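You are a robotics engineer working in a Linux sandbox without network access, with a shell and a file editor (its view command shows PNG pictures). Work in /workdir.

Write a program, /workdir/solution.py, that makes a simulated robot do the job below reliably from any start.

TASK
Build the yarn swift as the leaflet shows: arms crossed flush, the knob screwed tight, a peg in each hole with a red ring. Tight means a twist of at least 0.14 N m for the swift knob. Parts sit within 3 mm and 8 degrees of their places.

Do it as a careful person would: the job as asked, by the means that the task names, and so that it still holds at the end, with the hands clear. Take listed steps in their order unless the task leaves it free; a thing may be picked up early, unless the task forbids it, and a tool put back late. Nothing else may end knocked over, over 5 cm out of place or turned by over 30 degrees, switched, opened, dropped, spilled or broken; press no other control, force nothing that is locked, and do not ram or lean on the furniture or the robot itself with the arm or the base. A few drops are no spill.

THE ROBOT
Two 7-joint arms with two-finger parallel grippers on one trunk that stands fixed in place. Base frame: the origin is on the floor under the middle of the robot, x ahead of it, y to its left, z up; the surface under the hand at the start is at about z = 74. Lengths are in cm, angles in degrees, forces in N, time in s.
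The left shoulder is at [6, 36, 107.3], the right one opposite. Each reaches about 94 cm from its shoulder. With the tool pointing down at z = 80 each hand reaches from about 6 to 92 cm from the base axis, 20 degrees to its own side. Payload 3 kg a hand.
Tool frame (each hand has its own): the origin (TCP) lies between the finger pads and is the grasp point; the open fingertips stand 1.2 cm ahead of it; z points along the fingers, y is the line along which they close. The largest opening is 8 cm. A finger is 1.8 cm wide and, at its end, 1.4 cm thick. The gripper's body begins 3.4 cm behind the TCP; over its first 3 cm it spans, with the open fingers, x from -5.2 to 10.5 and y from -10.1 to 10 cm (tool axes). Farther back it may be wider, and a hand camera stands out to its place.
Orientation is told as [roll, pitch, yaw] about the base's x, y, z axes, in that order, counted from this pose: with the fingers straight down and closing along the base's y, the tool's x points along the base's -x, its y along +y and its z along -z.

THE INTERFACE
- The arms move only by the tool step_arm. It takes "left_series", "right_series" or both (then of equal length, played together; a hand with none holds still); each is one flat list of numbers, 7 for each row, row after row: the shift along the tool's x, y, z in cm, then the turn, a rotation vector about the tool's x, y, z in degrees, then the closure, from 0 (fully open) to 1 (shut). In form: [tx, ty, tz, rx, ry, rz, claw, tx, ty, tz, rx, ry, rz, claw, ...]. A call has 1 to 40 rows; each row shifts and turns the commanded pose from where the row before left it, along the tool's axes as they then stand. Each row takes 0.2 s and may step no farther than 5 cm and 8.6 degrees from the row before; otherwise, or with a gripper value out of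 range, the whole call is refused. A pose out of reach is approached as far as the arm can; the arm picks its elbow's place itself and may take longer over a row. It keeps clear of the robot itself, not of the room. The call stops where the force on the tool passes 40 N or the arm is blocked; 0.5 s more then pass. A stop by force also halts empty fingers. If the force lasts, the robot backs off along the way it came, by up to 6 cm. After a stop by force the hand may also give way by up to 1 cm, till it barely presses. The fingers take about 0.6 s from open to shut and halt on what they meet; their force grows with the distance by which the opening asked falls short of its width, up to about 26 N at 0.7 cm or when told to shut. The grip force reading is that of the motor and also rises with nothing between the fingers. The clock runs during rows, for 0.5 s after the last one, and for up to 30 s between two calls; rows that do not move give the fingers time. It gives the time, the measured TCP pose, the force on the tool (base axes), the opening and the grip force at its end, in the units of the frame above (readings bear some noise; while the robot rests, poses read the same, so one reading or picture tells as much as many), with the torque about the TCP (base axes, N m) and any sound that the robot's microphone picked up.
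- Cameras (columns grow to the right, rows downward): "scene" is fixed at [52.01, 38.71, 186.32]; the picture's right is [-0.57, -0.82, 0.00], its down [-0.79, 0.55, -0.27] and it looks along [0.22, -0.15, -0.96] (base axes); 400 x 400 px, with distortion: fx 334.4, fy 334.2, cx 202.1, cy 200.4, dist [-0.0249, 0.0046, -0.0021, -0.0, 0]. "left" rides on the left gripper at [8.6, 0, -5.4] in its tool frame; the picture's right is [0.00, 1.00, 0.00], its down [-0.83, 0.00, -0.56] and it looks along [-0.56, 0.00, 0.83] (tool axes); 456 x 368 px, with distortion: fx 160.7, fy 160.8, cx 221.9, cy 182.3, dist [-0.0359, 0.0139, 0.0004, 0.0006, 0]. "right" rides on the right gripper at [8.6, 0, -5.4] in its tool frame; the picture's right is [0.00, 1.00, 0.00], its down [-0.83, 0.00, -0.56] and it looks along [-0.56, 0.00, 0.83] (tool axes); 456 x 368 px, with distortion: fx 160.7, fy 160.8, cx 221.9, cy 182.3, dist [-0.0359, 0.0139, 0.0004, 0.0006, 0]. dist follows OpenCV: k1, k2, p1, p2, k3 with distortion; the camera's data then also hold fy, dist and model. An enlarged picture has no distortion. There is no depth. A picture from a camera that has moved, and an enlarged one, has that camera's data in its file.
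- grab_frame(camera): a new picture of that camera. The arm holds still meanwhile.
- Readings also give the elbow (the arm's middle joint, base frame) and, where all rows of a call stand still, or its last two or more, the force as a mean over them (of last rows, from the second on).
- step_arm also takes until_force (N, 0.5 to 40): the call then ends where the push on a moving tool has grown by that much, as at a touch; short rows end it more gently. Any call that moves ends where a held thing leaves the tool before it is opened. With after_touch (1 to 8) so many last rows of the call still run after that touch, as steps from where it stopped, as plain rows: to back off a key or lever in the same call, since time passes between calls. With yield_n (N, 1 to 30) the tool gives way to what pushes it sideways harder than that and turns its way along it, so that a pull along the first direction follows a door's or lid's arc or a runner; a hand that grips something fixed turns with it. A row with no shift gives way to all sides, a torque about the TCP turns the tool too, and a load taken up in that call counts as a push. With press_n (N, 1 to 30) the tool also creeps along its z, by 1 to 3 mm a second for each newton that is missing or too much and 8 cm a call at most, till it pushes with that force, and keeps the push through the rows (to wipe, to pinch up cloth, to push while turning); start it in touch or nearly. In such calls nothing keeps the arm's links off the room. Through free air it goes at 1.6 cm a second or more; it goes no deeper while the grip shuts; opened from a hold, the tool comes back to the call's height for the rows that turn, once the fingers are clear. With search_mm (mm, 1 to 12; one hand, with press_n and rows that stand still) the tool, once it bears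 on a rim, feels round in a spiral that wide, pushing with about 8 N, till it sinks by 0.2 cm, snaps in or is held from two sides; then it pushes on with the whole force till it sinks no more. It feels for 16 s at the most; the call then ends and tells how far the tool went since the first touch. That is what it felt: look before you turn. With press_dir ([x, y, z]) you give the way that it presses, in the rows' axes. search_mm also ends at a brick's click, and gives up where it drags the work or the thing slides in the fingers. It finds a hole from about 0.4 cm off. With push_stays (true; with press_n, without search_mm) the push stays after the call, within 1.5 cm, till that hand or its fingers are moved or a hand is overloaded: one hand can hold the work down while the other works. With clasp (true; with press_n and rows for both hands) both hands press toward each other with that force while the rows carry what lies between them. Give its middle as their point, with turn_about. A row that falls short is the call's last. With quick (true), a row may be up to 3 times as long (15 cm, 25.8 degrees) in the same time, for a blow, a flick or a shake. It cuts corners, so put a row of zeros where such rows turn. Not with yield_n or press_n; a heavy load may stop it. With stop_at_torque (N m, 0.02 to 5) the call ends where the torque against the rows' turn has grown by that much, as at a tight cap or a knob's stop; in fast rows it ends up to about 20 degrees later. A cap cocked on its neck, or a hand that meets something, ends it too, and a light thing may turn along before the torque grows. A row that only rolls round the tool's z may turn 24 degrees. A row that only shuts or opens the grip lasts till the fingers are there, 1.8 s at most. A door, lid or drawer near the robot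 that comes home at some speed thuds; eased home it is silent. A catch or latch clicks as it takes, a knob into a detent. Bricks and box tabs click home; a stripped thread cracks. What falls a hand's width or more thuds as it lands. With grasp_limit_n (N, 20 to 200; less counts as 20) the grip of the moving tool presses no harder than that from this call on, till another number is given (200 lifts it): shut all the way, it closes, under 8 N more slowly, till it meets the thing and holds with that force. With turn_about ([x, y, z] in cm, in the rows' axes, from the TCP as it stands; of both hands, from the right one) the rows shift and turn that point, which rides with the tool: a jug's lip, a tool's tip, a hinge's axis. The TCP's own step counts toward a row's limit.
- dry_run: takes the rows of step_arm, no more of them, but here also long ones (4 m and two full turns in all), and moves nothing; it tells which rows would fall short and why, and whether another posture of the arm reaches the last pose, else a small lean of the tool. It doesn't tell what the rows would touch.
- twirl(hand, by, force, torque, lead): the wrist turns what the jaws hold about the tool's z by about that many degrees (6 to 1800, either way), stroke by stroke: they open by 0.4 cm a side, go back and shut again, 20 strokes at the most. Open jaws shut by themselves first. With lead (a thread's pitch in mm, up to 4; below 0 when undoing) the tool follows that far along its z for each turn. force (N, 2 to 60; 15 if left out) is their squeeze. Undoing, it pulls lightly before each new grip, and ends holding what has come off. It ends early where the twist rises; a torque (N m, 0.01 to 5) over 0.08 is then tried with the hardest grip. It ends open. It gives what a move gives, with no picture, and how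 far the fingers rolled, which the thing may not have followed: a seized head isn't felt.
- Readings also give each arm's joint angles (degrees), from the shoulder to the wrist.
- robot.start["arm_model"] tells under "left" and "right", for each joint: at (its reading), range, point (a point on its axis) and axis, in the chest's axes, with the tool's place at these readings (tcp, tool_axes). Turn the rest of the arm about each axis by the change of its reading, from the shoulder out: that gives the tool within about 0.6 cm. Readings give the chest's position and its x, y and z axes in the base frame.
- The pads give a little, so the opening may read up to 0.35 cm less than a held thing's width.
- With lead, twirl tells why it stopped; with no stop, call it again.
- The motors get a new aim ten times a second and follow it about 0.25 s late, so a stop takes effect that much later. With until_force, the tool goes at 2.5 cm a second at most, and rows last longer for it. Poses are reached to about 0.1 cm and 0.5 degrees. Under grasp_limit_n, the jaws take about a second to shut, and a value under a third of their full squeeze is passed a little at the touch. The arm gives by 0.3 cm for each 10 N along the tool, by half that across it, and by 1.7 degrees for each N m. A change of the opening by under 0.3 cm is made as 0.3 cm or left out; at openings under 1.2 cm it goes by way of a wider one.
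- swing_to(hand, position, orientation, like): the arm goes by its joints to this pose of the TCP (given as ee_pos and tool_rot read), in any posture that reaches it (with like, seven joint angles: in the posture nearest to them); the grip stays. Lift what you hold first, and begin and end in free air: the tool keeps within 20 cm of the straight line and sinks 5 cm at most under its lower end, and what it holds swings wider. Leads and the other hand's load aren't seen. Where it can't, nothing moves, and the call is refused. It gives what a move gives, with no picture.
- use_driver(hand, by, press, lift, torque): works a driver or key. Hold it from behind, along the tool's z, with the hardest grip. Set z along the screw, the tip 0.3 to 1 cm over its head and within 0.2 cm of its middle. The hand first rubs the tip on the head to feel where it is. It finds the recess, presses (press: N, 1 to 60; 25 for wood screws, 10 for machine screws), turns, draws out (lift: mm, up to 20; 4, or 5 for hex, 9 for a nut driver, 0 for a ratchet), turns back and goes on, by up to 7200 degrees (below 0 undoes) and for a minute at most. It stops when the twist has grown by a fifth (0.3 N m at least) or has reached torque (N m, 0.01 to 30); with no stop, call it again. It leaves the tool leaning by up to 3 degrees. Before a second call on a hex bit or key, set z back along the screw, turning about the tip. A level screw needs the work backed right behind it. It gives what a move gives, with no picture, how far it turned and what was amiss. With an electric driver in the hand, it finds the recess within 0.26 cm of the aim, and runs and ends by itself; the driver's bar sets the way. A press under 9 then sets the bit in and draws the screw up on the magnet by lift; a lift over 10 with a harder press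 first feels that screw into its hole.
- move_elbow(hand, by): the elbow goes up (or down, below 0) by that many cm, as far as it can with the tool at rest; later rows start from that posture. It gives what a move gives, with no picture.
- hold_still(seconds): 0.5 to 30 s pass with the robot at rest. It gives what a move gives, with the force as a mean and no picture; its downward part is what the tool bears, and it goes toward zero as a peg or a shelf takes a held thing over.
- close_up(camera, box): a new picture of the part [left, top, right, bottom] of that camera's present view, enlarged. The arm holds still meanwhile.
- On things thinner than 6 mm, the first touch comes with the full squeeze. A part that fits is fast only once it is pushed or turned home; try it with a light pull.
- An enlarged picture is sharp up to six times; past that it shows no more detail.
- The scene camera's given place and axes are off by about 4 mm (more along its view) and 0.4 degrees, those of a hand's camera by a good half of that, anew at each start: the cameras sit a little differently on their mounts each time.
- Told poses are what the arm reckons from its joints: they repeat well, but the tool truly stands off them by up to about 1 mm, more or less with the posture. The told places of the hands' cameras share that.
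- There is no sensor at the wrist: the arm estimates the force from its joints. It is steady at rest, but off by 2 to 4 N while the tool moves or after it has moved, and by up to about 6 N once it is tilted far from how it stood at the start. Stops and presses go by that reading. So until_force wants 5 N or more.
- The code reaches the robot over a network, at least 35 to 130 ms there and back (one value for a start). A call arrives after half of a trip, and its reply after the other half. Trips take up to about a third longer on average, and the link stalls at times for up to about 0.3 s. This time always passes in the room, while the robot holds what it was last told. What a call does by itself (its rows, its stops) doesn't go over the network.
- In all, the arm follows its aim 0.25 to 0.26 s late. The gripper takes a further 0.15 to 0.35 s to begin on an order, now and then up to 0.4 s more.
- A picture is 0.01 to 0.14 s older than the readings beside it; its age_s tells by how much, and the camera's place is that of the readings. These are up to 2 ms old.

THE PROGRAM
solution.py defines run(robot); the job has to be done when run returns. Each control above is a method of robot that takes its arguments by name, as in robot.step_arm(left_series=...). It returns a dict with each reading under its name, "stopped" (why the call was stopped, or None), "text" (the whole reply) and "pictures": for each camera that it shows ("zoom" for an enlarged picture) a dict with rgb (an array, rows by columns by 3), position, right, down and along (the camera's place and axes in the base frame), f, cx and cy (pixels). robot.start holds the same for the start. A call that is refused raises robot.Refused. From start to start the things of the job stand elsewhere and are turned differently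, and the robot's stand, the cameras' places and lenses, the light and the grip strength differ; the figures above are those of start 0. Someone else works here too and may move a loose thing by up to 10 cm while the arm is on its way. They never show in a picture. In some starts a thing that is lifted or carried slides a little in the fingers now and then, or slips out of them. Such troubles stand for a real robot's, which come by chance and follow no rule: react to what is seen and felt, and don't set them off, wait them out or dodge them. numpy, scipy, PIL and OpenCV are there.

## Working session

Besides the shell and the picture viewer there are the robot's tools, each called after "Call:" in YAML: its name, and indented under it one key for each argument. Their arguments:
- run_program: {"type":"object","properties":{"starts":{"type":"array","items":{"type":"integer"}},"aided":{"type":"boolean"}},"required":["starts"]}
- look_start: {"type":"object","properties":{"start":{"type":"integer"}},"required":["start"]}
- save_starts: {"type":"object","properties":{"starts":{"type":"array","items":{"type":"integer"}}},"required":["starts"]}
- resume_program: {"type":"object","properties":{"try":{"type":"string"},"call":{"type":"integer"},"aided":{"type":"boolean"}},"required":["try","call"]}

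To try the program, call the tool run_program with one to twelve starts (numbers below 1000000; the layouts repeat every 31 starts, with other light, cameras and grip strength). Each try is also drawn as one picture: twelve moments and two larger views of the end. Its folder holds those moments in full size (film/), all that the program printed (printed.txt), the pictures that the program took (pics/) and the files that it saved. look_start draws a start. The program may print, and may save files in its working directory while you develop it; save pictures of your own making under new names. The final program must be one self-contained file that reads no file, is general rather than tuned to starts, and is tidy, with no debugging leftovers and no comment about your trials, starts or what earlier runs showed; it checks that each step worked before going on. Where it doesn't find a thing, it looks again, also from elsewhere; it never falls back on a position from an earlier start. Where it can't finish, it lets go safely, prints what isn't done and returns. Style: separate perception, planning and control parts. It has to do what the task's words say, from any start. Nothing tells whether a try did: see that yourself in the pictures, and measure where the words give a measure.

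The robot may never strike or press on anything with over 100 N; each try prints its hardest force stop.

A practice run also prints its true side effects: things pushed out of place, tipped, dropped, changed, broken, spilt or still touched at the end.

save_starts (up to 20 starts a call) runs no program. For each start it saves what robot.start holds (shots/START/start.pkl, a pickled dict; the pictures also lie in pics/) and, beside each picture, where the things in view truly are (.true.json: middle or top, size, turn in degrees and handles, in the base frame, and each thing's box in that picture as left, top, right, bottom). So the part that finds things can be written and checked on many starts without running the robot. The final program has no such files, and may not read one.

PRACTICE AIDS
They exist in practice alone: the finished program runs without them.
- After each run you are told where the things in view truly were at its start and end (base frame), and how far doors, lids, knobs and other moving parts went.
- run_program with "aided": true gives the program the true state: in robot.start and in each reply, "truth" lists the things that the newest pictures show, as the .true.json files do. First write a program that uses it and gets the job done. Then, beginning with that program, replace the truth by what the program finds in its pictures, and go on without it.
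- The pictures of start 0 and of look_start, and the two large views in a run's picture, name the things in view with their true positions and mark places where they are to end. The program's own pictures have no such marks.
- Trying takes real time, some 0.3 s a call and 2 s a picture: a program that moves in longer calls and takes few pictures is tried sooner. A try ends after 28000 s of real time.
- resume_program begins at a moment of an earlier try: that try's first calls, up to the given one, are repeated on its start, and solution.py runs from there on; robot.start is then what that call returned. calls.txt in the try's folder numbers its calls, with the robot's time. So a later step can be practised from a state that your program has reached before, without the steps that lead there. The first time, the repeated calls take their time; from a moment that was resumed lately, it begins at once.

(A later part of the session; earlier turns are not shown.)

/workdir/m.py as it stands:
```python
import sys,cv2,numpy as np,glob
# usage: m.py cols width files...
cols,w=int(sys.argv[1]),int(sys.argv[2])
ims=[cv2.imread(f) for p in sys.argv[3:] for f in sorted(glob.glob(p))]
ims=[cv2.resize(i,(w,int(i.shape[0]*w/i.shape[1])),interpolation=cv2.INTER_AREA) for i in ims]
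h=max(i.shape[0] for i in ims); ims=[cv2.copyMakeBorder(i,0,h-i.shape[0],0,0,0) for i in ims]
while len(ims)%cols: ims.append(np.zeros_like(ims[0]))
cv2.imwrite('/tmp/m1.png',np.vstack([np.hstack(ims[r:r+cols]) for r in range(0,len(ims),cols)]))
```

```bash
cd /workdir && python3 m.py 1 1500 runs/021_start127/f047.jpg runs/021_start127/f049.jpg runs/021_start127/f052.jpg; ls runs/021_start127 | head -8; sed -n 478,500p runs/021_start127/calls.txt | cut -c1-150
```

```text
calls.txt
f002.jpg
f003.jpg
f004.jpg
f005.jpg
f006.jpg
f007.jpg
f008.jpg
478 544.3 s step_arm
479 545.4 s hold_still
480 545.5 s grab_frame
481 545.6 s close_up
482 547.0 s step_arm
483 548.2 s step_arm
484 549.3 s hold_still
485 549.4 s grab_frame
486 549.5 s close_up
487 549.6 s close_up
488 549.8 s close_up
489 551.4 s step_arm
490 552.9 s step_arm
491 555.5 s step_arm
492 556.6 s hold_still
493 556.7 s grab_frame
494 556.8 s close_up
495 558.9 s step_arm
496 560.1 s step_arm
497 561.2 s hold_still
498 561.3 s grab_frame
499 561.4 s close_up
500 561.5 s close_up
```

View /tmp/m1.png

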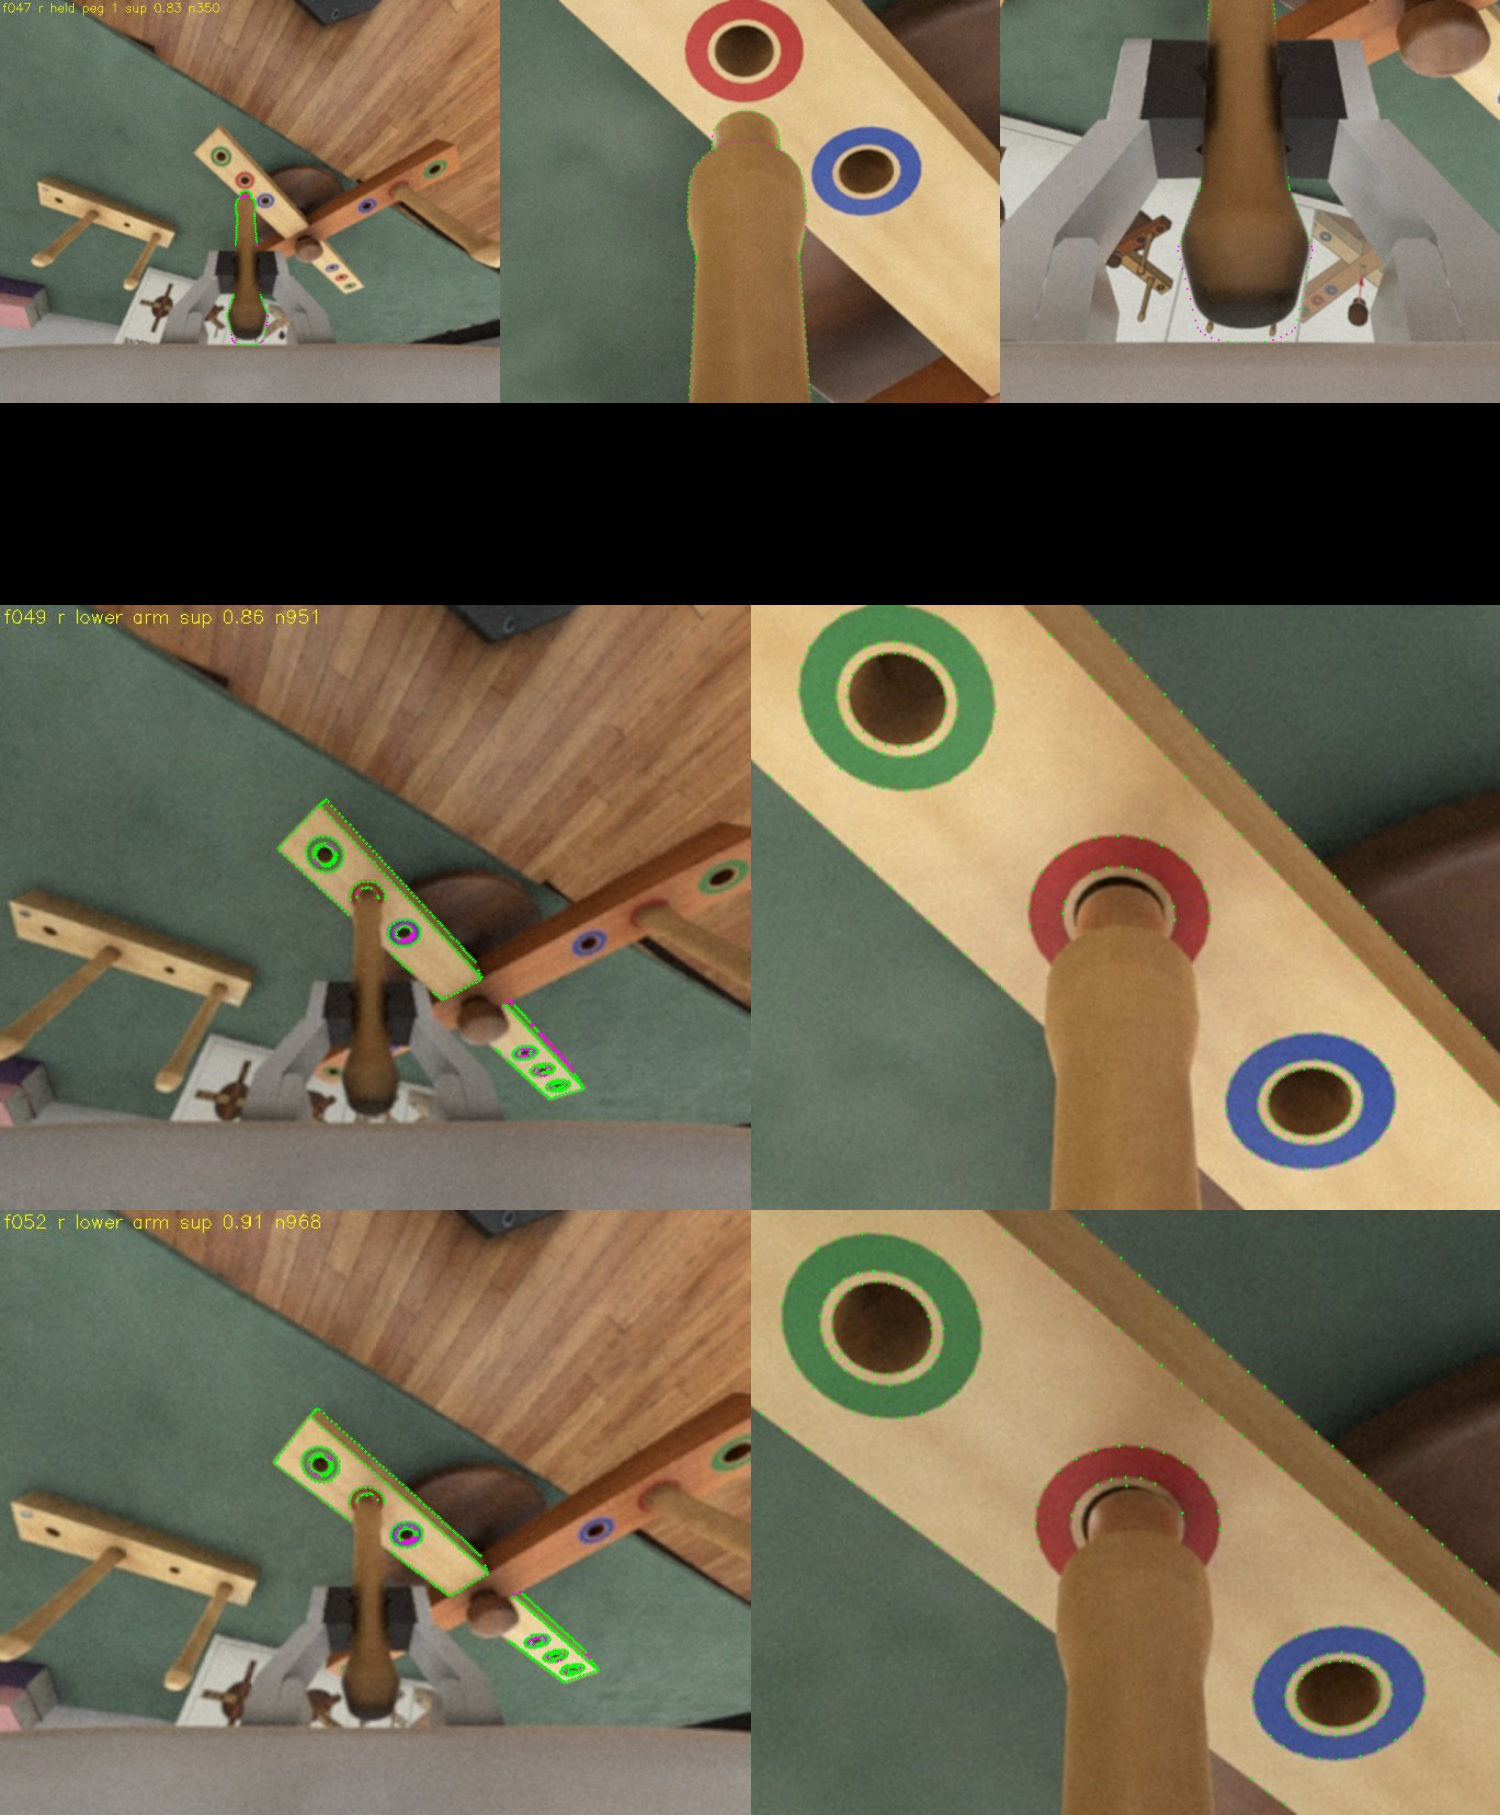

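```bash
cd /workdir && python3 m.py 1 1100 runs/021_start142/f047.jpg runs/021_start142/f049.jpg runs/021_start142/f051.jpg runs/021_start131/f051.jpg; python3 - <<'E'
import cv2,numpy as np
ims=[cv2.imread('/workdir/runs/'+f) for f in ('021_start142/f049.jpg','021_start142/f051.jpg','021_start131/f051.jpg','021_start127/f054.jpg')]
ims=[cv2.resize(i,None,fx=.55,fy=.55,interpolation=cv2.INTER_AREA) for i in ims]
cv2.imwrite('/tmp/m1.png',np.vstack([np.hstack(ims[:2]),np.hstack(ims[2:])]))
E
```

```text
(no output)
```

View /tmp/m1.png

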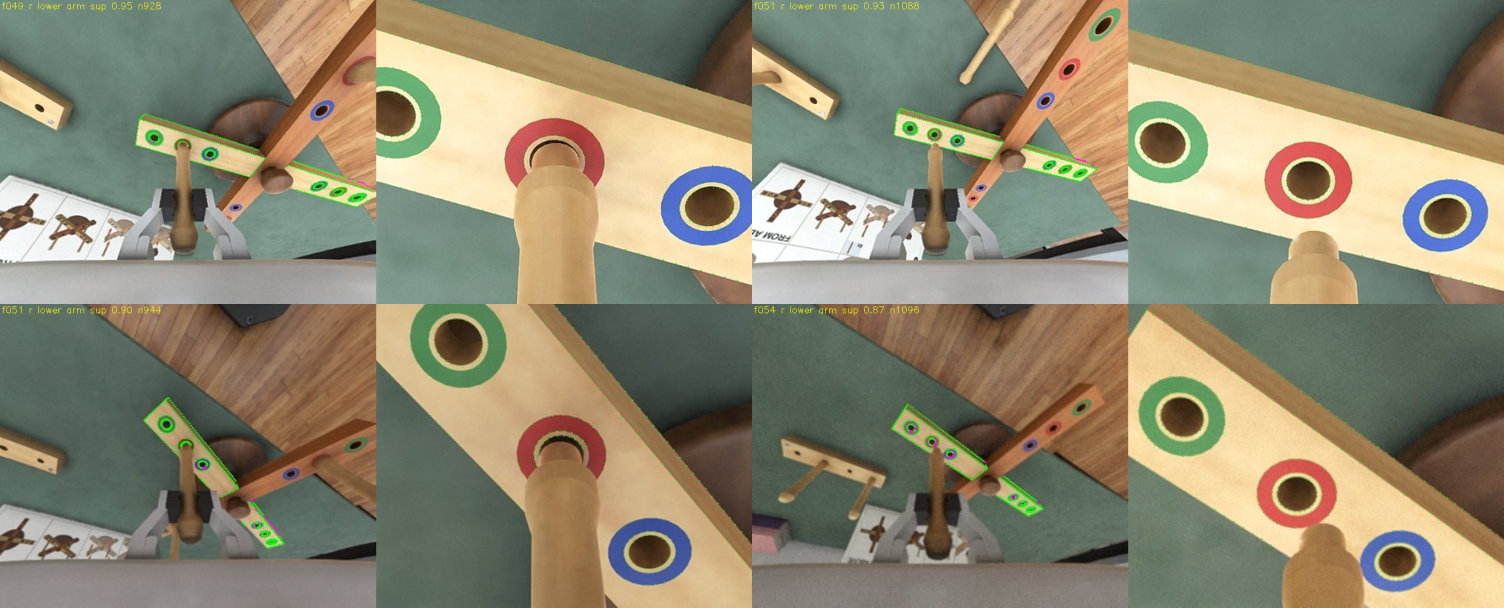

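```bash
cd /workdir && cat > solution.py <<'E'
import numpy as np, cv2
def run(robot):
    ims=[]
    def snap():
        p=robot.grab_frame(camera="right")["pictures"]["right"]["rgb"]
        z=robot.close_up(camera="right",box=[340,0,456,150])["pictures"]["zoom"]["rgb"]
        ims.append(np.hstack([p,cv2.resize(z,(300,368))])[:,:,::-1])
    r=robot.hold_still(seconds=0.5); print(r["right_ee_pos"],r["right_contact_force"]); snap()
    for k in range(7):
        r=robot.step_arm(right_series=[0,0,-0.05,0,0,0,1]*3); print(r["right_ee_pos"],r["right_contact_force"]); snap()
    cv2.imwrite("seq.jpg",np.vstack([np.hstack(ims[k:k+2]) for k in range(0,8,2)]))
E
```

```text
(no output)
```

Call:
resume_program:
  try: "021_start142"
  call: 488

```text
start 142: the program ran to its end; ended at 525 s after 24 calls; force stops 0; side effects: swift peg2 on the floor; swift peg0 is still touched; picture: runs/022_start142/film.png
truly, at the start (base frame, cm): swift foot middle [75.8, 34.2, 78.2], turned -97.0 degrees; bearing ring middle [80.0, 11.1, 74.5], turned -115.0 degrees; lower swift arm middle [73.5, 49.1, 75.0], turned -3.0 degrees; upper swift arm middle [85.4, 62.2, 75.0], turned -178.0 degrees; skein peg middle [76.0, -1.0, 79.9], turned -90.0 degrees; skein peg middle [76.0, -6.0, 79.9], turned -90.0 degrees; skein peg middle [76.0, -11.0, 79.9], turned -90.0 degrees; skein peg middle [76.0, -16.0, 79.9], turned -90.0 degrees; swift knob middle [71.9, 6.4, 75.3], turned 168.0 degrees
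truly, at the end (base frame, cm): swift foot middle [61.1, 27.0, 78.2], turned -118.0 degrees; bearing ring middle [61.1, 27.0, 78.5], turned -119.0 degrees; lower swift arm middle [61.1, 27.0, 80.0], turned -66.0 degrees; upper swift arm middle [61.1, 27.0, 80.0], turned -156.0 degrees; skein peg middle [65.9, 16.0, 86.7], turned -94.0 degrees; skein peg middle [76.0, -6.0, 79.9], turned -90.0 degrees; skein peg middle [30.8, -8.2, 0.8], turned 143.0 degrees; skein peg middle [76.0, -16.0, 79.9], turned -90.0 degrees; swift knob middle [61.1, 27.0, 82.5], turned -117.0 degrees; leaflet middle [104.3, 17.9, 87.3], turned -83.0 degrees
[65.95, 15.9, 88.36] [1.8, -1.4, 0.9]
[65.95, 15.92, 88.47] [1.3, -2.0, 0.6]
[65.94, 15.92, 88.69] [0.8, -1.9, 0.9]
[65.94, 15.9, 88.77] [0.0, -1.4, 1.3]
[65.94, 15.92, 89.01] [-0.3, -2.0, -0.4]
[65.92, 15.89, 89.08] [-0.5, -2.2, -0.5]
[65.95, 15.93, 89.29] [-0.4, -2.8, 0.6]
[65.94, 15.92, 89.38] [0.0, -1.6, 0.7]
```

View /workdir/runs/022_start142/seq.jpg

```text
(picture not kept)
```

```bash
cd /workdir && ls runs/022_start142 | head
```

```text
calls.txt
film
film.png
pics
printed.txt
seq.jpg
solution.py
```

```bash
cd /workdir && cat > solution.py <<'E'
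import numpy as np, cv2
def run(robot):
    ims=[]
    def snap():
        z=robot.close_up(camera="scene",box=[120,170,240,290])["pictures"]["zoom"]["rgb"]
        y=robot.close_up(camera="right",box=[340,0,456,150])["pictures"]["zoom"]["rgb"]
        ims.append(np.hstack([cv2.resize(z,(200,200)),cv2.resize(y,(160,200))])[:,:,::-1])
    snap()
    for k in range(11):
        r=robot.hold_still(seconds=0.5); print(r["time_s"],r["right_contact_force"]); snap()
    cv2.imwrite("seq.jpg",np.vstack([np.hstack(ims[k:k+4]) for k in range(0,12,4)]))
E
```

```text
(no output)
```

Call:
resume_program:
  try: "021_start142"
  call: 488

```text
start 142: the program ran to its end; ended at 528 s after 35 calls; force stops 0; side effects: swift peg2 on the floor; swift peg0 is still touched; picture: runs/023_start142/film.png
truly, at the start (base frame, cm): swift foot middle [75.8, 34.2, 78.2], turned -97.0 degrees; bearing ring middle [80.0, 11.1, 74.5], turned -115.0 degrees; lower swift arm middle [73.5, 49.1, 75.0], turned -3.0 degrees; upper swift arm middle [85.4, 62.2, 75.0], turned -178.0 degrees; skein peg middle [76.0, -1.0, 79.9], turned -90.0 degrees; skein peg middle [76.0, -6.0, 79.9], turned -90.0 degrees; skein peg middle [76.0, -11.0, 79.9], turned -90.0 degrees; skein peg middle [76.0, -16.0, 79.9], turned -90.0 degrees; swift knob middle [71.9, 6.4, 75.3], turned 168.0 degrees
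truly, at the end (base frame, cm): swift foot middle [61.1, 27.0, 78.2], turned -118.0 degrees; lower swift arm middle [61.1, 27.0, 80.0], turned -66.0 degrees; upper swift arm middle [61.1, 27.0, 80.0], turned -156.0 degrees; skein peg middle [65.9, 16.0, 85.7], turned -94.0 degrees; skein peg middle [76.0, -6.0, 79.9], turned -90.0 degrees; skein peg middle [31.4, -8.8, 0.8], turned 144.0 degrees; skein peg middle [76.0, -16.0, 79.9], turned -90.0 degrees; swift knob middle [61.1, 27.0, 82.5], turned -117.0 degrees; leaflet middle [104.3, 17.9, 87.3], turned -83.0 degrees
516.3 [1.8, -1.4, 0.8]
517.5 [1.7, -1.6, 1.0]
518.6 [1.7, -1.7, 1.0]
519.8 [1.6, -1.7, 0.9]
520.9 [1.6, -1.8, 0.9]
522.0 [1.7, -1.7, 0.9]
523.2 [1.6, -1.7, 0.9]
524.3 [1.6, -1.7, 0.9]
525.5 [1.6, -1.8, 0.9]
526.6 [1.6, -1.7, 0.9]
527.8 [1.6, -1.7, 0.8]
```

View /workdir/runs/023_start142/seq.jpg

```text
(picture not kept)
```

```bash
cd /workdir && echo == 129; grep -E "calibrate|foot|held|STOP" runs/021_start129/printed.txt | grep -v take_stock | cut -c1-175 | head -34; for s in 132 138; do echo == $s; grep -B4 -A4 "slipped" runs/021_start$s/printed.txt | cut -c1-200; done; echo == 133; grep -E "stroke|twists" runs/021_start133/printed.txt | cut -c1-100 | tr '\n' ' '; grep -E "foot sup|calibrate" runs/021_start133/printed.txt | cut -c1-120 | head -9
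```

```text
== 129
[  12   14.3] relocate foot [62.  6. 74.]
[  12   14.3] reach_for foot
[  13   19.3] calibrate right:None
[  37   42.6]    -> calibrate [ 0.06 -0.2  -0.06] [0.08 0.19 0.33]
[  42   49.6]    f002 r foot sup 0.86 n531 [79.08 -1.73 73.98] y0.0 l0.0 d [-0.18  0.23 -0.02] [0. 0. 0.] 
[  52   59.5]    f003 r foot sup 0.86 n492 [79.07 -1.77 74.  ] y0.0 l0.0 d [-0.   -0.05  0.02] [0. 0. 0.] 
[  59   66.7] set_down right:foot [62.  6. 74.]
[  63   70.1]    f004 r held foot sup 0.89 n387 [62.02  5.94 77.04] y36.9 l0.1 d [-0.01 -0.03 -0.01] [ 0.1   0.16 -0.  ] 
[  71   77.7]    f005 r foot sup 0.86 n516 [62.04  6.04 73.97] y36.9 l0.0 d [ 0.05  0.01 -0.03] [0. 0. 0.] 
[  94  101.8]    f008 r held ring sup 1.00 n234 [61.94  5.97 84.8 ] y37.3 l0.4 d [ 0.01 -0.03 -0.  ] [ 0.15 -0.26  0.  ] 
[  95  101.8]    f009 r foot sup 0.87 n534 [62.01  6.01 73.98] y36.9 l0.0 d [-0.04 -0.01  0.01] [0. 0. 0.] 
[ 103  111.2]    STOP stopped in row 6 (right hand): the force on the tool changed by as much as was asked; the  [62.07, 6.09, 82.57] [1.8, -0.1, 2.1]
[ 111  125.7] calibrate left:None
[ 135  150.8]    -> calibrate [ 0.38  0.05 -0.18] [ 0.06 -0.9   1.59]
[ 160  182.3]    f013 l held lower arm sup 0.96 n422 [57.39  4.36 84.33] y-74.4 l0.1 d [ 0.06 -0.01 -0.45] [ 0.09  0.08 -1.58] 
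[ 161  182.3]    f014 l foot sup 0.80 n332 [62.16  5.75 73.99] y36.0 l0.0 d [-0.05 -0.11  0.01] [0. 0. 0.] 
[ 165  187.9]    STOP stopped in row 7 (left hand): the force on the tool changed by as much as was asked; the c [62.23, 5.76, 84.34] [1.7, -1.1, -1.0]
[ 170  191.1]    f015 l held lower arm sup 0.94 n414 [57.56  4.26 84.83] y-73.4 l0.1 d [ 0.05  0.09 -0.02] [ 0.02  0.   -0.02] 
[ 171  191.1]    f016 l foot sup 0.80 n328 [62.2   5.76 73.97] y36.0 l0.0 d [ 0.04 -0.01 -0.02] [0. 0. 0.] 
[ 176  197.2]    STOP stopped in row 7 (left hand): the force on the tool changed by as much as was asked; the c [62.26, 5.82, 84.33] [1.3, -1.4, 1.2]
[ 181  200.4]    f017 l held lower arm sup 0.95 n414 [57.46  4.29 84.88] y-73.2 l0.1 d [ 0.06  0.08 -0.05] [ 0.12  0.03 -0.08] 
[ 182  200.4]    f018 l foot sup 0.84 n326 [62.19  5.76 73.98] y36.0 l0.0 d [-0.01  0.    0.01] [0. 0. 0.] 
[ 189  208.2]    STOP stopped in row 7 (left hand): the force on the tool changed by as much as was asked; the c [62.26, 5.78, 84.33] [-1.2, -0.5, -0.9]
[ 194  211.5]    f019 l held lower arm sup 0.94 n414 [57.57  4.28 84.86] y-73.2 l0.2 d [ 0.06  0.08 -0.02] [ 0.16 -0.03 -0.06] 
[ 195  211.5]    f020 l foot sup 0.84 n326 [62.2   5.76 73.98] y36.0 l0.0 d [ 0.01 -0.    0.  ] [0. 0. 0.] 
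[ 202  219.4]    STOP stopped in row 8 (left hand): the force on the tool changed by as much as was asked; the c [62.25, 5.84, 84.33] [-1.8, -1.7, -0.2]
[ 220  245.0]    f022 l held lower arm sup 0.95 n414 [57.61  4.29 84.8 ] y-73.2 l0.2 d [ 0.04  0.06 -0.03] [ 0.1   0.06 -0.1 ] 
[ 221  245.0]    f023 l foot sup 0.83 n322 [62.19  5.76 73.97] y36.0 l0.0 d [-0.01  0.   -0.01] [0. 0. 0.] 
[ 228  252.8]    STOP stopped in row 6 (left hand): the force on the tool changed by as much as was asked; the c [62.27, 5.82, 84.33] [-0.5, -0.7, 1.7]
[ 233  256.0]    f024 l held lower arm sup 0.96 n414 [57.49  4.21 84.88] y-73.2 l0.0 d [ 0.05  0.07 -0.03] [ 0.06 -0.05 -0.09] 
[ 234  256.0]    f025 l foot sup 0.85 n326 [62.19  5.74 73.98] y36.0 l0.0 d [-0.01 -0.02  0.01] [0. 0. 0.] 
[ 241  263.9]    STOP stopped in row 7 (left hand): the force on the tool changed by as much as was asked; the c [62.26, 5.71, 84.31] [-1.2, -2.1, 0.8]
[ 246  267.2]    f026 l held lower arm sup 0.95 n414 [57.55  4.29 84.83] y-73.1 l0.6 d [ 0.04  0.07 -0.02] [ 0.11 -0.02 -0.07] 
[ 247  267.2]    f027 l foot sup 0.84 n322 [62.2   5.77 73.98] y36.0 l0.0 d [ 0.03  0.02 -0.  ] [0. 0. 0.] 
== 132
[ 277  316.3]    -> reach_for right open 5.4 cost 1.7 tool [65.95, -24.98, 75.88] [0.0, 0.5, 25.2]
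[ 278  318.0]    -> close width 3.34
[ 279  319.8] thread_on right:knob
[ 281  324.3]    STOP stopped in row 13 (right hand): the held thing left the tool; the commanded pose is now th [62.78, -15.84, 84.22] [1.6, -1.3, 0.9]
setback: the knob slipped out of the fingers
[ 281  324.3] look_around
[ 296  344.4] survey s030
[ 296  344.4] inspect
[ 301  350.3]    f031 r foot sup 0.90 n253 [64.11  1.33 73.91] y-30.4 l0.0 d [-0.04  0.08 -0.03] [0. 0. 0.] 
== 138
[ 150  170.0]    -> reach_for left open 5.6 cost 1.9 tool [79.11, 21.75, 75.39] [0.1, -0.1, -9.6]
[ 151  171.2]    -> close width 3.39
[ 152  172.9] thread_on left:lower arm
[ 153  174.2]    STOP stopped in row 4 (left hand): the held thing left the tool; the commanded pose is now the  [79.19, 21.72, 81.98] [-0.4, -0.8, -0.1]
setback: the lower arm slipped out of the fingers
[ 153  174.2] look_around
[ 167  192.7] survey s013
[ 167  192.7]    -> take_stock missing [] upper arm [92.2 36.6 74. ] rack [ 80.9 -23.5  74. ] peg 1 [ 81.  -31.   74.5] peg 2 [ 80.9 -26.   74.5] peg 3 [ 80.9 -21.   74.5] peg 4 [ 80.9 -16.   74.5] kn
[ 167  192.7] reach_for lower arm
--
[ 222  253.7]    -> reach_for left open 5.6 cost 7.4 tool [88.96, 36.28, 75.53] [0.0, -16.0, 9.9]
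[ 223  255.3]    -> close width 3.39
[ 224  257.1] thread_on left:upper arm
[ 225  258.3]    STOP stopped in row 4 (left hand): the held thing left the tool; the commanded pose is now the  [88.95, 36.23, 81.51] [-0.4, -1.5, 0.5]
setback: the upper arm slipped out of the fingers
[ 225  258.3] look_around
[ 239  277.2] survey s021
[ 239  277.2] inspect
[ 244  282.8]    f022 l foot sup 0.85 n346 [66.08 -0.09 73.92] y-28.7 l0.0 d [ 0.06 -0.01 -0.07] [0. 0. 0.] 
== 133
stroke 0.6226318838994045 0.034999999999999996 stroke 0.551387271183347 0.15750000000000003 stroke 0.4533244461124921 0.13 stroke 0.3293405449105249 0.0675 stroke 0.23775236281055623 0.15 stroke 0.11584746207191454 0.1625 twists [ 0.04  0.1   0.13  0.25  0.13 -0.01 -0.15 -0.01 -0.18  0.14 -0.15  0.14 -0.01 -0.09] [65.43, stroke 0.0677367418914967 0.17 twists [-0.02  0.16 -0.02  0.14 -0.02 -0.14 -0.12  0.12  0.   -0.09  0.17  0.14  0.22  0.28] [65.51, stroke 0.04874970827620739 0.0375 twists [0.09 0.57 0.23 0.26] [65.7, 14.36, 82.8] stroke 0.06582094803156036 0.13 twists [0.25 0.1  0.19 0.38] [65.64, 14.51, 82.82] stroke 0.11963168184289241 0.1625 twists [ 0.29 -0.04  0.42  0.25] [65.47, 14.25, 82.85] stroke 0.11140641996061884 0.11499999999999998 twists [0.17 0.17 0.26 0.42] [65.5, 14.33, 82.82] stroke 0.08840113601698629 0.0825 twists [0.13 0.24 0.39 0.24] [65.45, 14.5, 82.86] stroke 0.16828570053394554 0.10500000000000001 stroke 0.16366438756230917 0.14250000000000002 stroke 0.1658377354395979 0.1225 stroke 0.1577643436401699 0.1375 [  13   19.4] calibrate right:None
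[  37   43.4]    -> calibrate [-0.08  0.06 -0.17] [-0.04  0.44  0.01]
[  73   82.9] calibrate left:None
[  98  107.8]    -> calibrate [-0.14  0.43 -0.15] [-0.17  0.04 -0.38]
[ 123  137.2]    f009 l foot sup 0.95 n543 [65.3  14.27 74.  ] y3.0 l0.0 d [-0.03 -0.01 -0.  ] [0. 0. 0.] 
[ 183  209.2]    f015 l foot sup 0.92 n286 [65.24 14.28 73.97] y3.0 l0.0 d [-0.06  0.01 -0.02] [0. 0. 0.] 
[ 229  265.6]    f020 l foot sup 0.92 n248 [65.24 14.23 73.95] y3.0 l0.0 d [-0.01 -0.05 -0.03] [0. 0. 0.] 
[ 268  316.4]    f026 r foot sup 0.88 n227 [65.38 14.21 74.01] y3.0 l0.0 d [ 0.14 -0.03  0.06] [0. 0. 0.] 
[ 401  486.0]    f034 r foot sup 0.83 n126 [65.45 14.46 73.96] y0.0 l0.0 d [ 0.01  0.11 -0.05] [0. 0. 0.] 
```

```bash
cd /workdir; ls runs/021_start129/pics | sed -n 60,80p | tr '\n' ' '; f=$(ls runs/021_start129/pics/*.json | sed -n 40p); cat $f | tr -d ' \n' | cut -c1-600; echo; cat t10.py | head -40; grep -h -- "-> calibrate" runs/021*/printed.txt | cut -c28-; grep -h "moved" runs/021*/printed.txt; grep -E "upper arm sup" runs/021_start133/printed.txt | cut -c1-100 | sed -n 5,14p
```

```text
101_right.png 102_zoom.json 102_zoom.png 109_right.json 109_right.png 110_zoom.json 110_zoom.png 111_zoom.json 111_zoom.png 128_right.json 128_right.png 129_zoom.json 129_zoom.png 134_left.json 134_left.png 135_zoom.json 135_zoom.png 139_left.json 139_left.png 140_zoom.json 140_zoom.png {"position":[55.15,0.81,98.37],"right":[-0.5962,0.8028,-0.0015],"down":[0.6659,0.4956,0.5577],"along":[0.4485,0.3315,-0.8301],"f":576.7,"cx":225.0,"cy":353.9,"age_s":0.026}

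from dev import *
import time
C=pickle.load(open('cal3.pkl','rb'))
for hand,key in (('left','lc'),('right','rc')):
    F=sorted(glob.glob('runs/015_start3/%s_foot*_full.pkl'%hand))
    mount=NOM[hand]; pose=level((76.6,20.9,74)); t=time.time()
    V=[[loadview(f,hand),loadview(f.replace('_full','_z0'),hand)] for f in F]
    for spread in ((0.9,0.9,0.4,1,1,0),(0.15,0.15,0.15,.3,.3,0)):
        for vs in V:
            for v in vs: v.camera=v.tool@mount
        M=[fit_outline(vs,PARTS['foot'].shape,pose,spread) for vs in V]
        mount,pose,res=fit_mount(M,mount,pose)
        d=inverse(NOM[hand])@mount
        print(hand,[round(m.support,2) for m in M],d[:3,3],Rotation.from_matrix(d[:3,:3]).as_rotvec(degrees=True),pose[:3,3],res,time.time()-t)
    print('  ref',np.array([C[key+'%d'%i] for i in range(6)]))
te [0.46 0.12 0.07] [ 0.03 -0.47  0.35]
te [-0.15  0.11  0.3 ] [ 0.38 -0.01  0.11]
te [ 0.45 -0.1  -0.25] [-0.05 -0.76  0.92]
te [-0.13 -0.11  0.03] [-0.03 -0.15  0.21]
te [ 0.06 -0.2  -0.06] [0.08 0.19 0.33]
te [ 0.38  0.05 -0.18] [ 0.06 -0.9   1.59]
te [ 0.02  0.14 -0.12] [-0.02  0.33 -0.22]
te [-0.38  0.13 -0.06] [ 0.18  0.11 -0.3 ]
te [-0.25  0.06 -0.26] [-0.19  1.11 -1.65]
te [-0.11 -0.37  0.83] [-0.14 -0.2  -0.18]
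te [-0.08  0.06 -0.17] [-0.04  0.44  0.01]
te [-0.14  0.43 -0.15] [-0.17  0.04 -0.38]
te [-0.1   0.17  0.22] [ 0.3   0.13 -0.19]
te [ 0.12 -0.09  0.34] [-0.18 -0.29  0.11]
te [ 0.03 -0.   -0.03] [ 0.34  0.32 -0.24]
te [ 0.15 -0.08 -0.74] [ 0.05  0.26 -0.08]
te [ 0.    0.01 -0.68] [ 0.18 -0.18  0.68]
te [-0.23  0.07 -0.21] [ 0.17  0.21 -0.08]
te [-0.17  0.2  -0.1 ] [-0.06  0.71 -0.82]
te [ 0.02 -0.03 -0.34] [-0.09 -0.05 -0.03]
te [0.23 0.17 0.15] [ 0.12 -0.33  0.48]
te [-0.05 -0.01 -0.06] [ 0.02  0.36 -0.43]
te [-0.02  0.28  0.08] [-0.2   0.47 -0.5 ]
te [-0.03 -0.09 -0.08] [-0.25  0.12  0.28]
setback: moved: lower arm
[ 402  486.0]    f035 r upper arm sup 0.92 n1274 [65.46 14.47 78.93] y-162.7 l0.0 d [-0.02 -0.01 -0.
[ 435  523.0]    f039 r upper arm sup 0.90 n1296 [65.39 14.54 78.94] y-167.3 l0.0 d [-0.01 -0.02  0.
[ 467  559.0]    f043 r upper arm sup 0.90 n1321 [65.3  14.7  78.95] y-173.8 l0.0 d [0.05 0.04 0.06]
[ 505  601.2]    f047 r upper arm sup 0.89 n1340 [65.33 14.33 78.95] y-177.6 l0.0 d [0.05 0.05 0.06]
[ 542  641.0]    f051 r upper arm sup 0.87 n1353 [65.32 14.45 78.94] y-179.7 l0.0 d [0.02 0.05 0.04]
[ 575  676.9]    f055 r upper arm sup 0.89 n1361 [65.39 14.53 78.95] y-184.9 l0.0 d [0.07 0.11 0.12]
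[ 660  781.6]    f063 l upper arm sup 0.89 n1265 [65.54 14.25 78.99] y-224.5 l0.0 d [0.2  0.12 0.28]
[ 665  787.3]    f064 l upper arm sup 0.92 n599 [65.51 14.23 78.95] y-224.5 l0.0 d [ 0.01  0.04 -0.0
[ 675  797.3]    f065 l upper arm sup 0.97 n310 [65.52 14.26 78.94] y-224.5 l0.0 d [ 0.02 -0.03 -0.0
[ 687  809.1]    f066 l held upper arm sup 0.56 n558 [62.36 10.65 84.42] y-44.2 l1.7 d [-0.01  0.07 
```

```bash
cd /workdir && cat > solution.py <<'E'
import numpy as np
def run(robot):
    def truth():
        r=robot.grab_frame(camera="right"); t=r["truth"]; o={}
        if not hasattr(truth,'s'): truth.s=1; print(str(t)[:500])
        for it in (t if isinstance(t,list) else t.get("things",[])):
            n=it.get("name","")
            if any(k in n for k in("knob","foot","upper")): o[n.split()[-1] if "upper" not in n else "arm"]=[v for k,v in it.items() if "turn" in k][0]
        return o
    print(truth())
    for push in (0,4,8,12):
        opt=dict(press_n=push,push_stays=True) if push else {}
        if push: robot.step_arm(right_series=[0,0,0,0,0,0,1]*4,**opt)
        for k in range(3):
            r=robot.step_arm(right_series=[0,0,0,0,0,5,1]*4,**opt)
            print(push,r["right_tool_rot"][2],r["right_wrist_torque"][2],r["right_contact_force"][2],r["right_gripper_force"],truth())
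E
grep -E "close width|stroke" runs/021_start133/printed.txt | tail -n 12 | cut -c1-60
```

```text
stroke 0.11140641996061884 0.11499999999999998
[ 562  661.1]    -> close width 3.30
stroke 0.08840113601698629 0.0825
[ 596  697.9]    -> close width 3.27
stroke 0.16828570053394554 0.10500000000000001
[ 607  712.7]    -> close width 3.30
stroke 0.16366438756230917 0.14250000000000002
[ 623  731.8]    -> close width 3.27
stroke 0.1658377354395979 0.1225
[ 638  749.3]    -> close width 3.30
stroke 0.1577643436401699 0.1375
[ 680  802.6]    -> close width 3.40
```

Call:
resume_program:
  try: "021_start133"
  call: 638
  aided: true

```text
start 133: the program crashed; ended at 749 s after 1 calls; force stops 0; side effects: swift knob is still touched; picture: runs/024_start133/film.png
truly, at the start (base frame, cm): swift foot middle [65.3, 14.2, 78.2], turned -162.0 degrees; bearing ring middle [82.5, 10.5, 74.5], turned 133.0 degrees; lower swift arm middle [72.0, 31.3, 75.0], turned -11.0 degrees; upper swift arm middle [76.7, 54.0, 75.0], turned 23.0 degrees; skein peg middle [76.0, -11.0, 79.9], turned -90.0 degrees; skein peg middle [76.0, -16.0, 79.9], turned -90.0 degrees; skein peg middle [76.0, -21.0, 79.9], turned -90.0 degrees; skein peg middle [76.0, -26.0, 79.9], turned -90.0 degrees; swift knob middle [65.6, -5.4, 75.3], turned -122.0 degrees
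truly, at the end (base frame, cm): swift foot middle [65.4, 14.2, 78.2], turned 63.0 degrees; bearing ring middle [65.4, 14.2, 78.5], turned 0.0 degrees; lower swift arm middle [65.4, 14.2, 80.0], turned 149.0 degrees; upper swift arm middle [65.4, 14.2, 80.0], turned -121.0 degrees; skein peg middle [76.0, -11.0, 79.9], turned -90.0 degrees; skein peg middle [76.0, -16.0, 79.9], turned -90.0 degrees; skein peg middle [76.0, -21.0, 79.9], turned -90.0 degrees; skein peg middle [76.0, -26.0, 79.9], turned -90.0 degrees; swift knob middle [65.4, 14.2, 82.5], turned -100.0 degrees
[{'name': 'swift foot', 'centre': [65.4, 14.2, 78.2], 'size': [16.0, 16.0, 8.4], 'yaw': 63.0, 'tilt': 0, 'foot_top_z': [74.0, 82.4]}, {'name': 'bearing ring', 'centre': [65.4, 14.2, 78.5], 'size': [3.0, 3.0, 1.0], 'yaw': 0.0, 'tilt': 0, 'foot_top_z': [78.0, 79.0]}, {'name': 'lower swift arm', 'centre': [65.4, 14.2, 80.0], 'size': [35.0, 3.4, 2.0], 'yaw': 149.0, 'tilt': 0, 'foot_top_z': [79.0, 81.0]}, {'name': 'upper swift arm', 'centre': [65.4, 14.2, 80.0], 'size': [35.0, 3.4, 2.0], 'yaw': -121.
Traceback (most recent call last):
  File "solution.py", line 10, in run
    print(truth())
          ~~~~~^^
  File "solution.py", line 8, in truth
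    if any(k in n for k in("knob","foot","upper")): o[n.split()[-1] if "upper" not in n else "arm"]=[v for k,v in it.items() if "turn" in k][0]
                                                                                                    ~~~~~~~~~~~~~~~~~~~~~~~~~~~~~~~~~~~~~~~~^^^
IndexError: list index out of range
```

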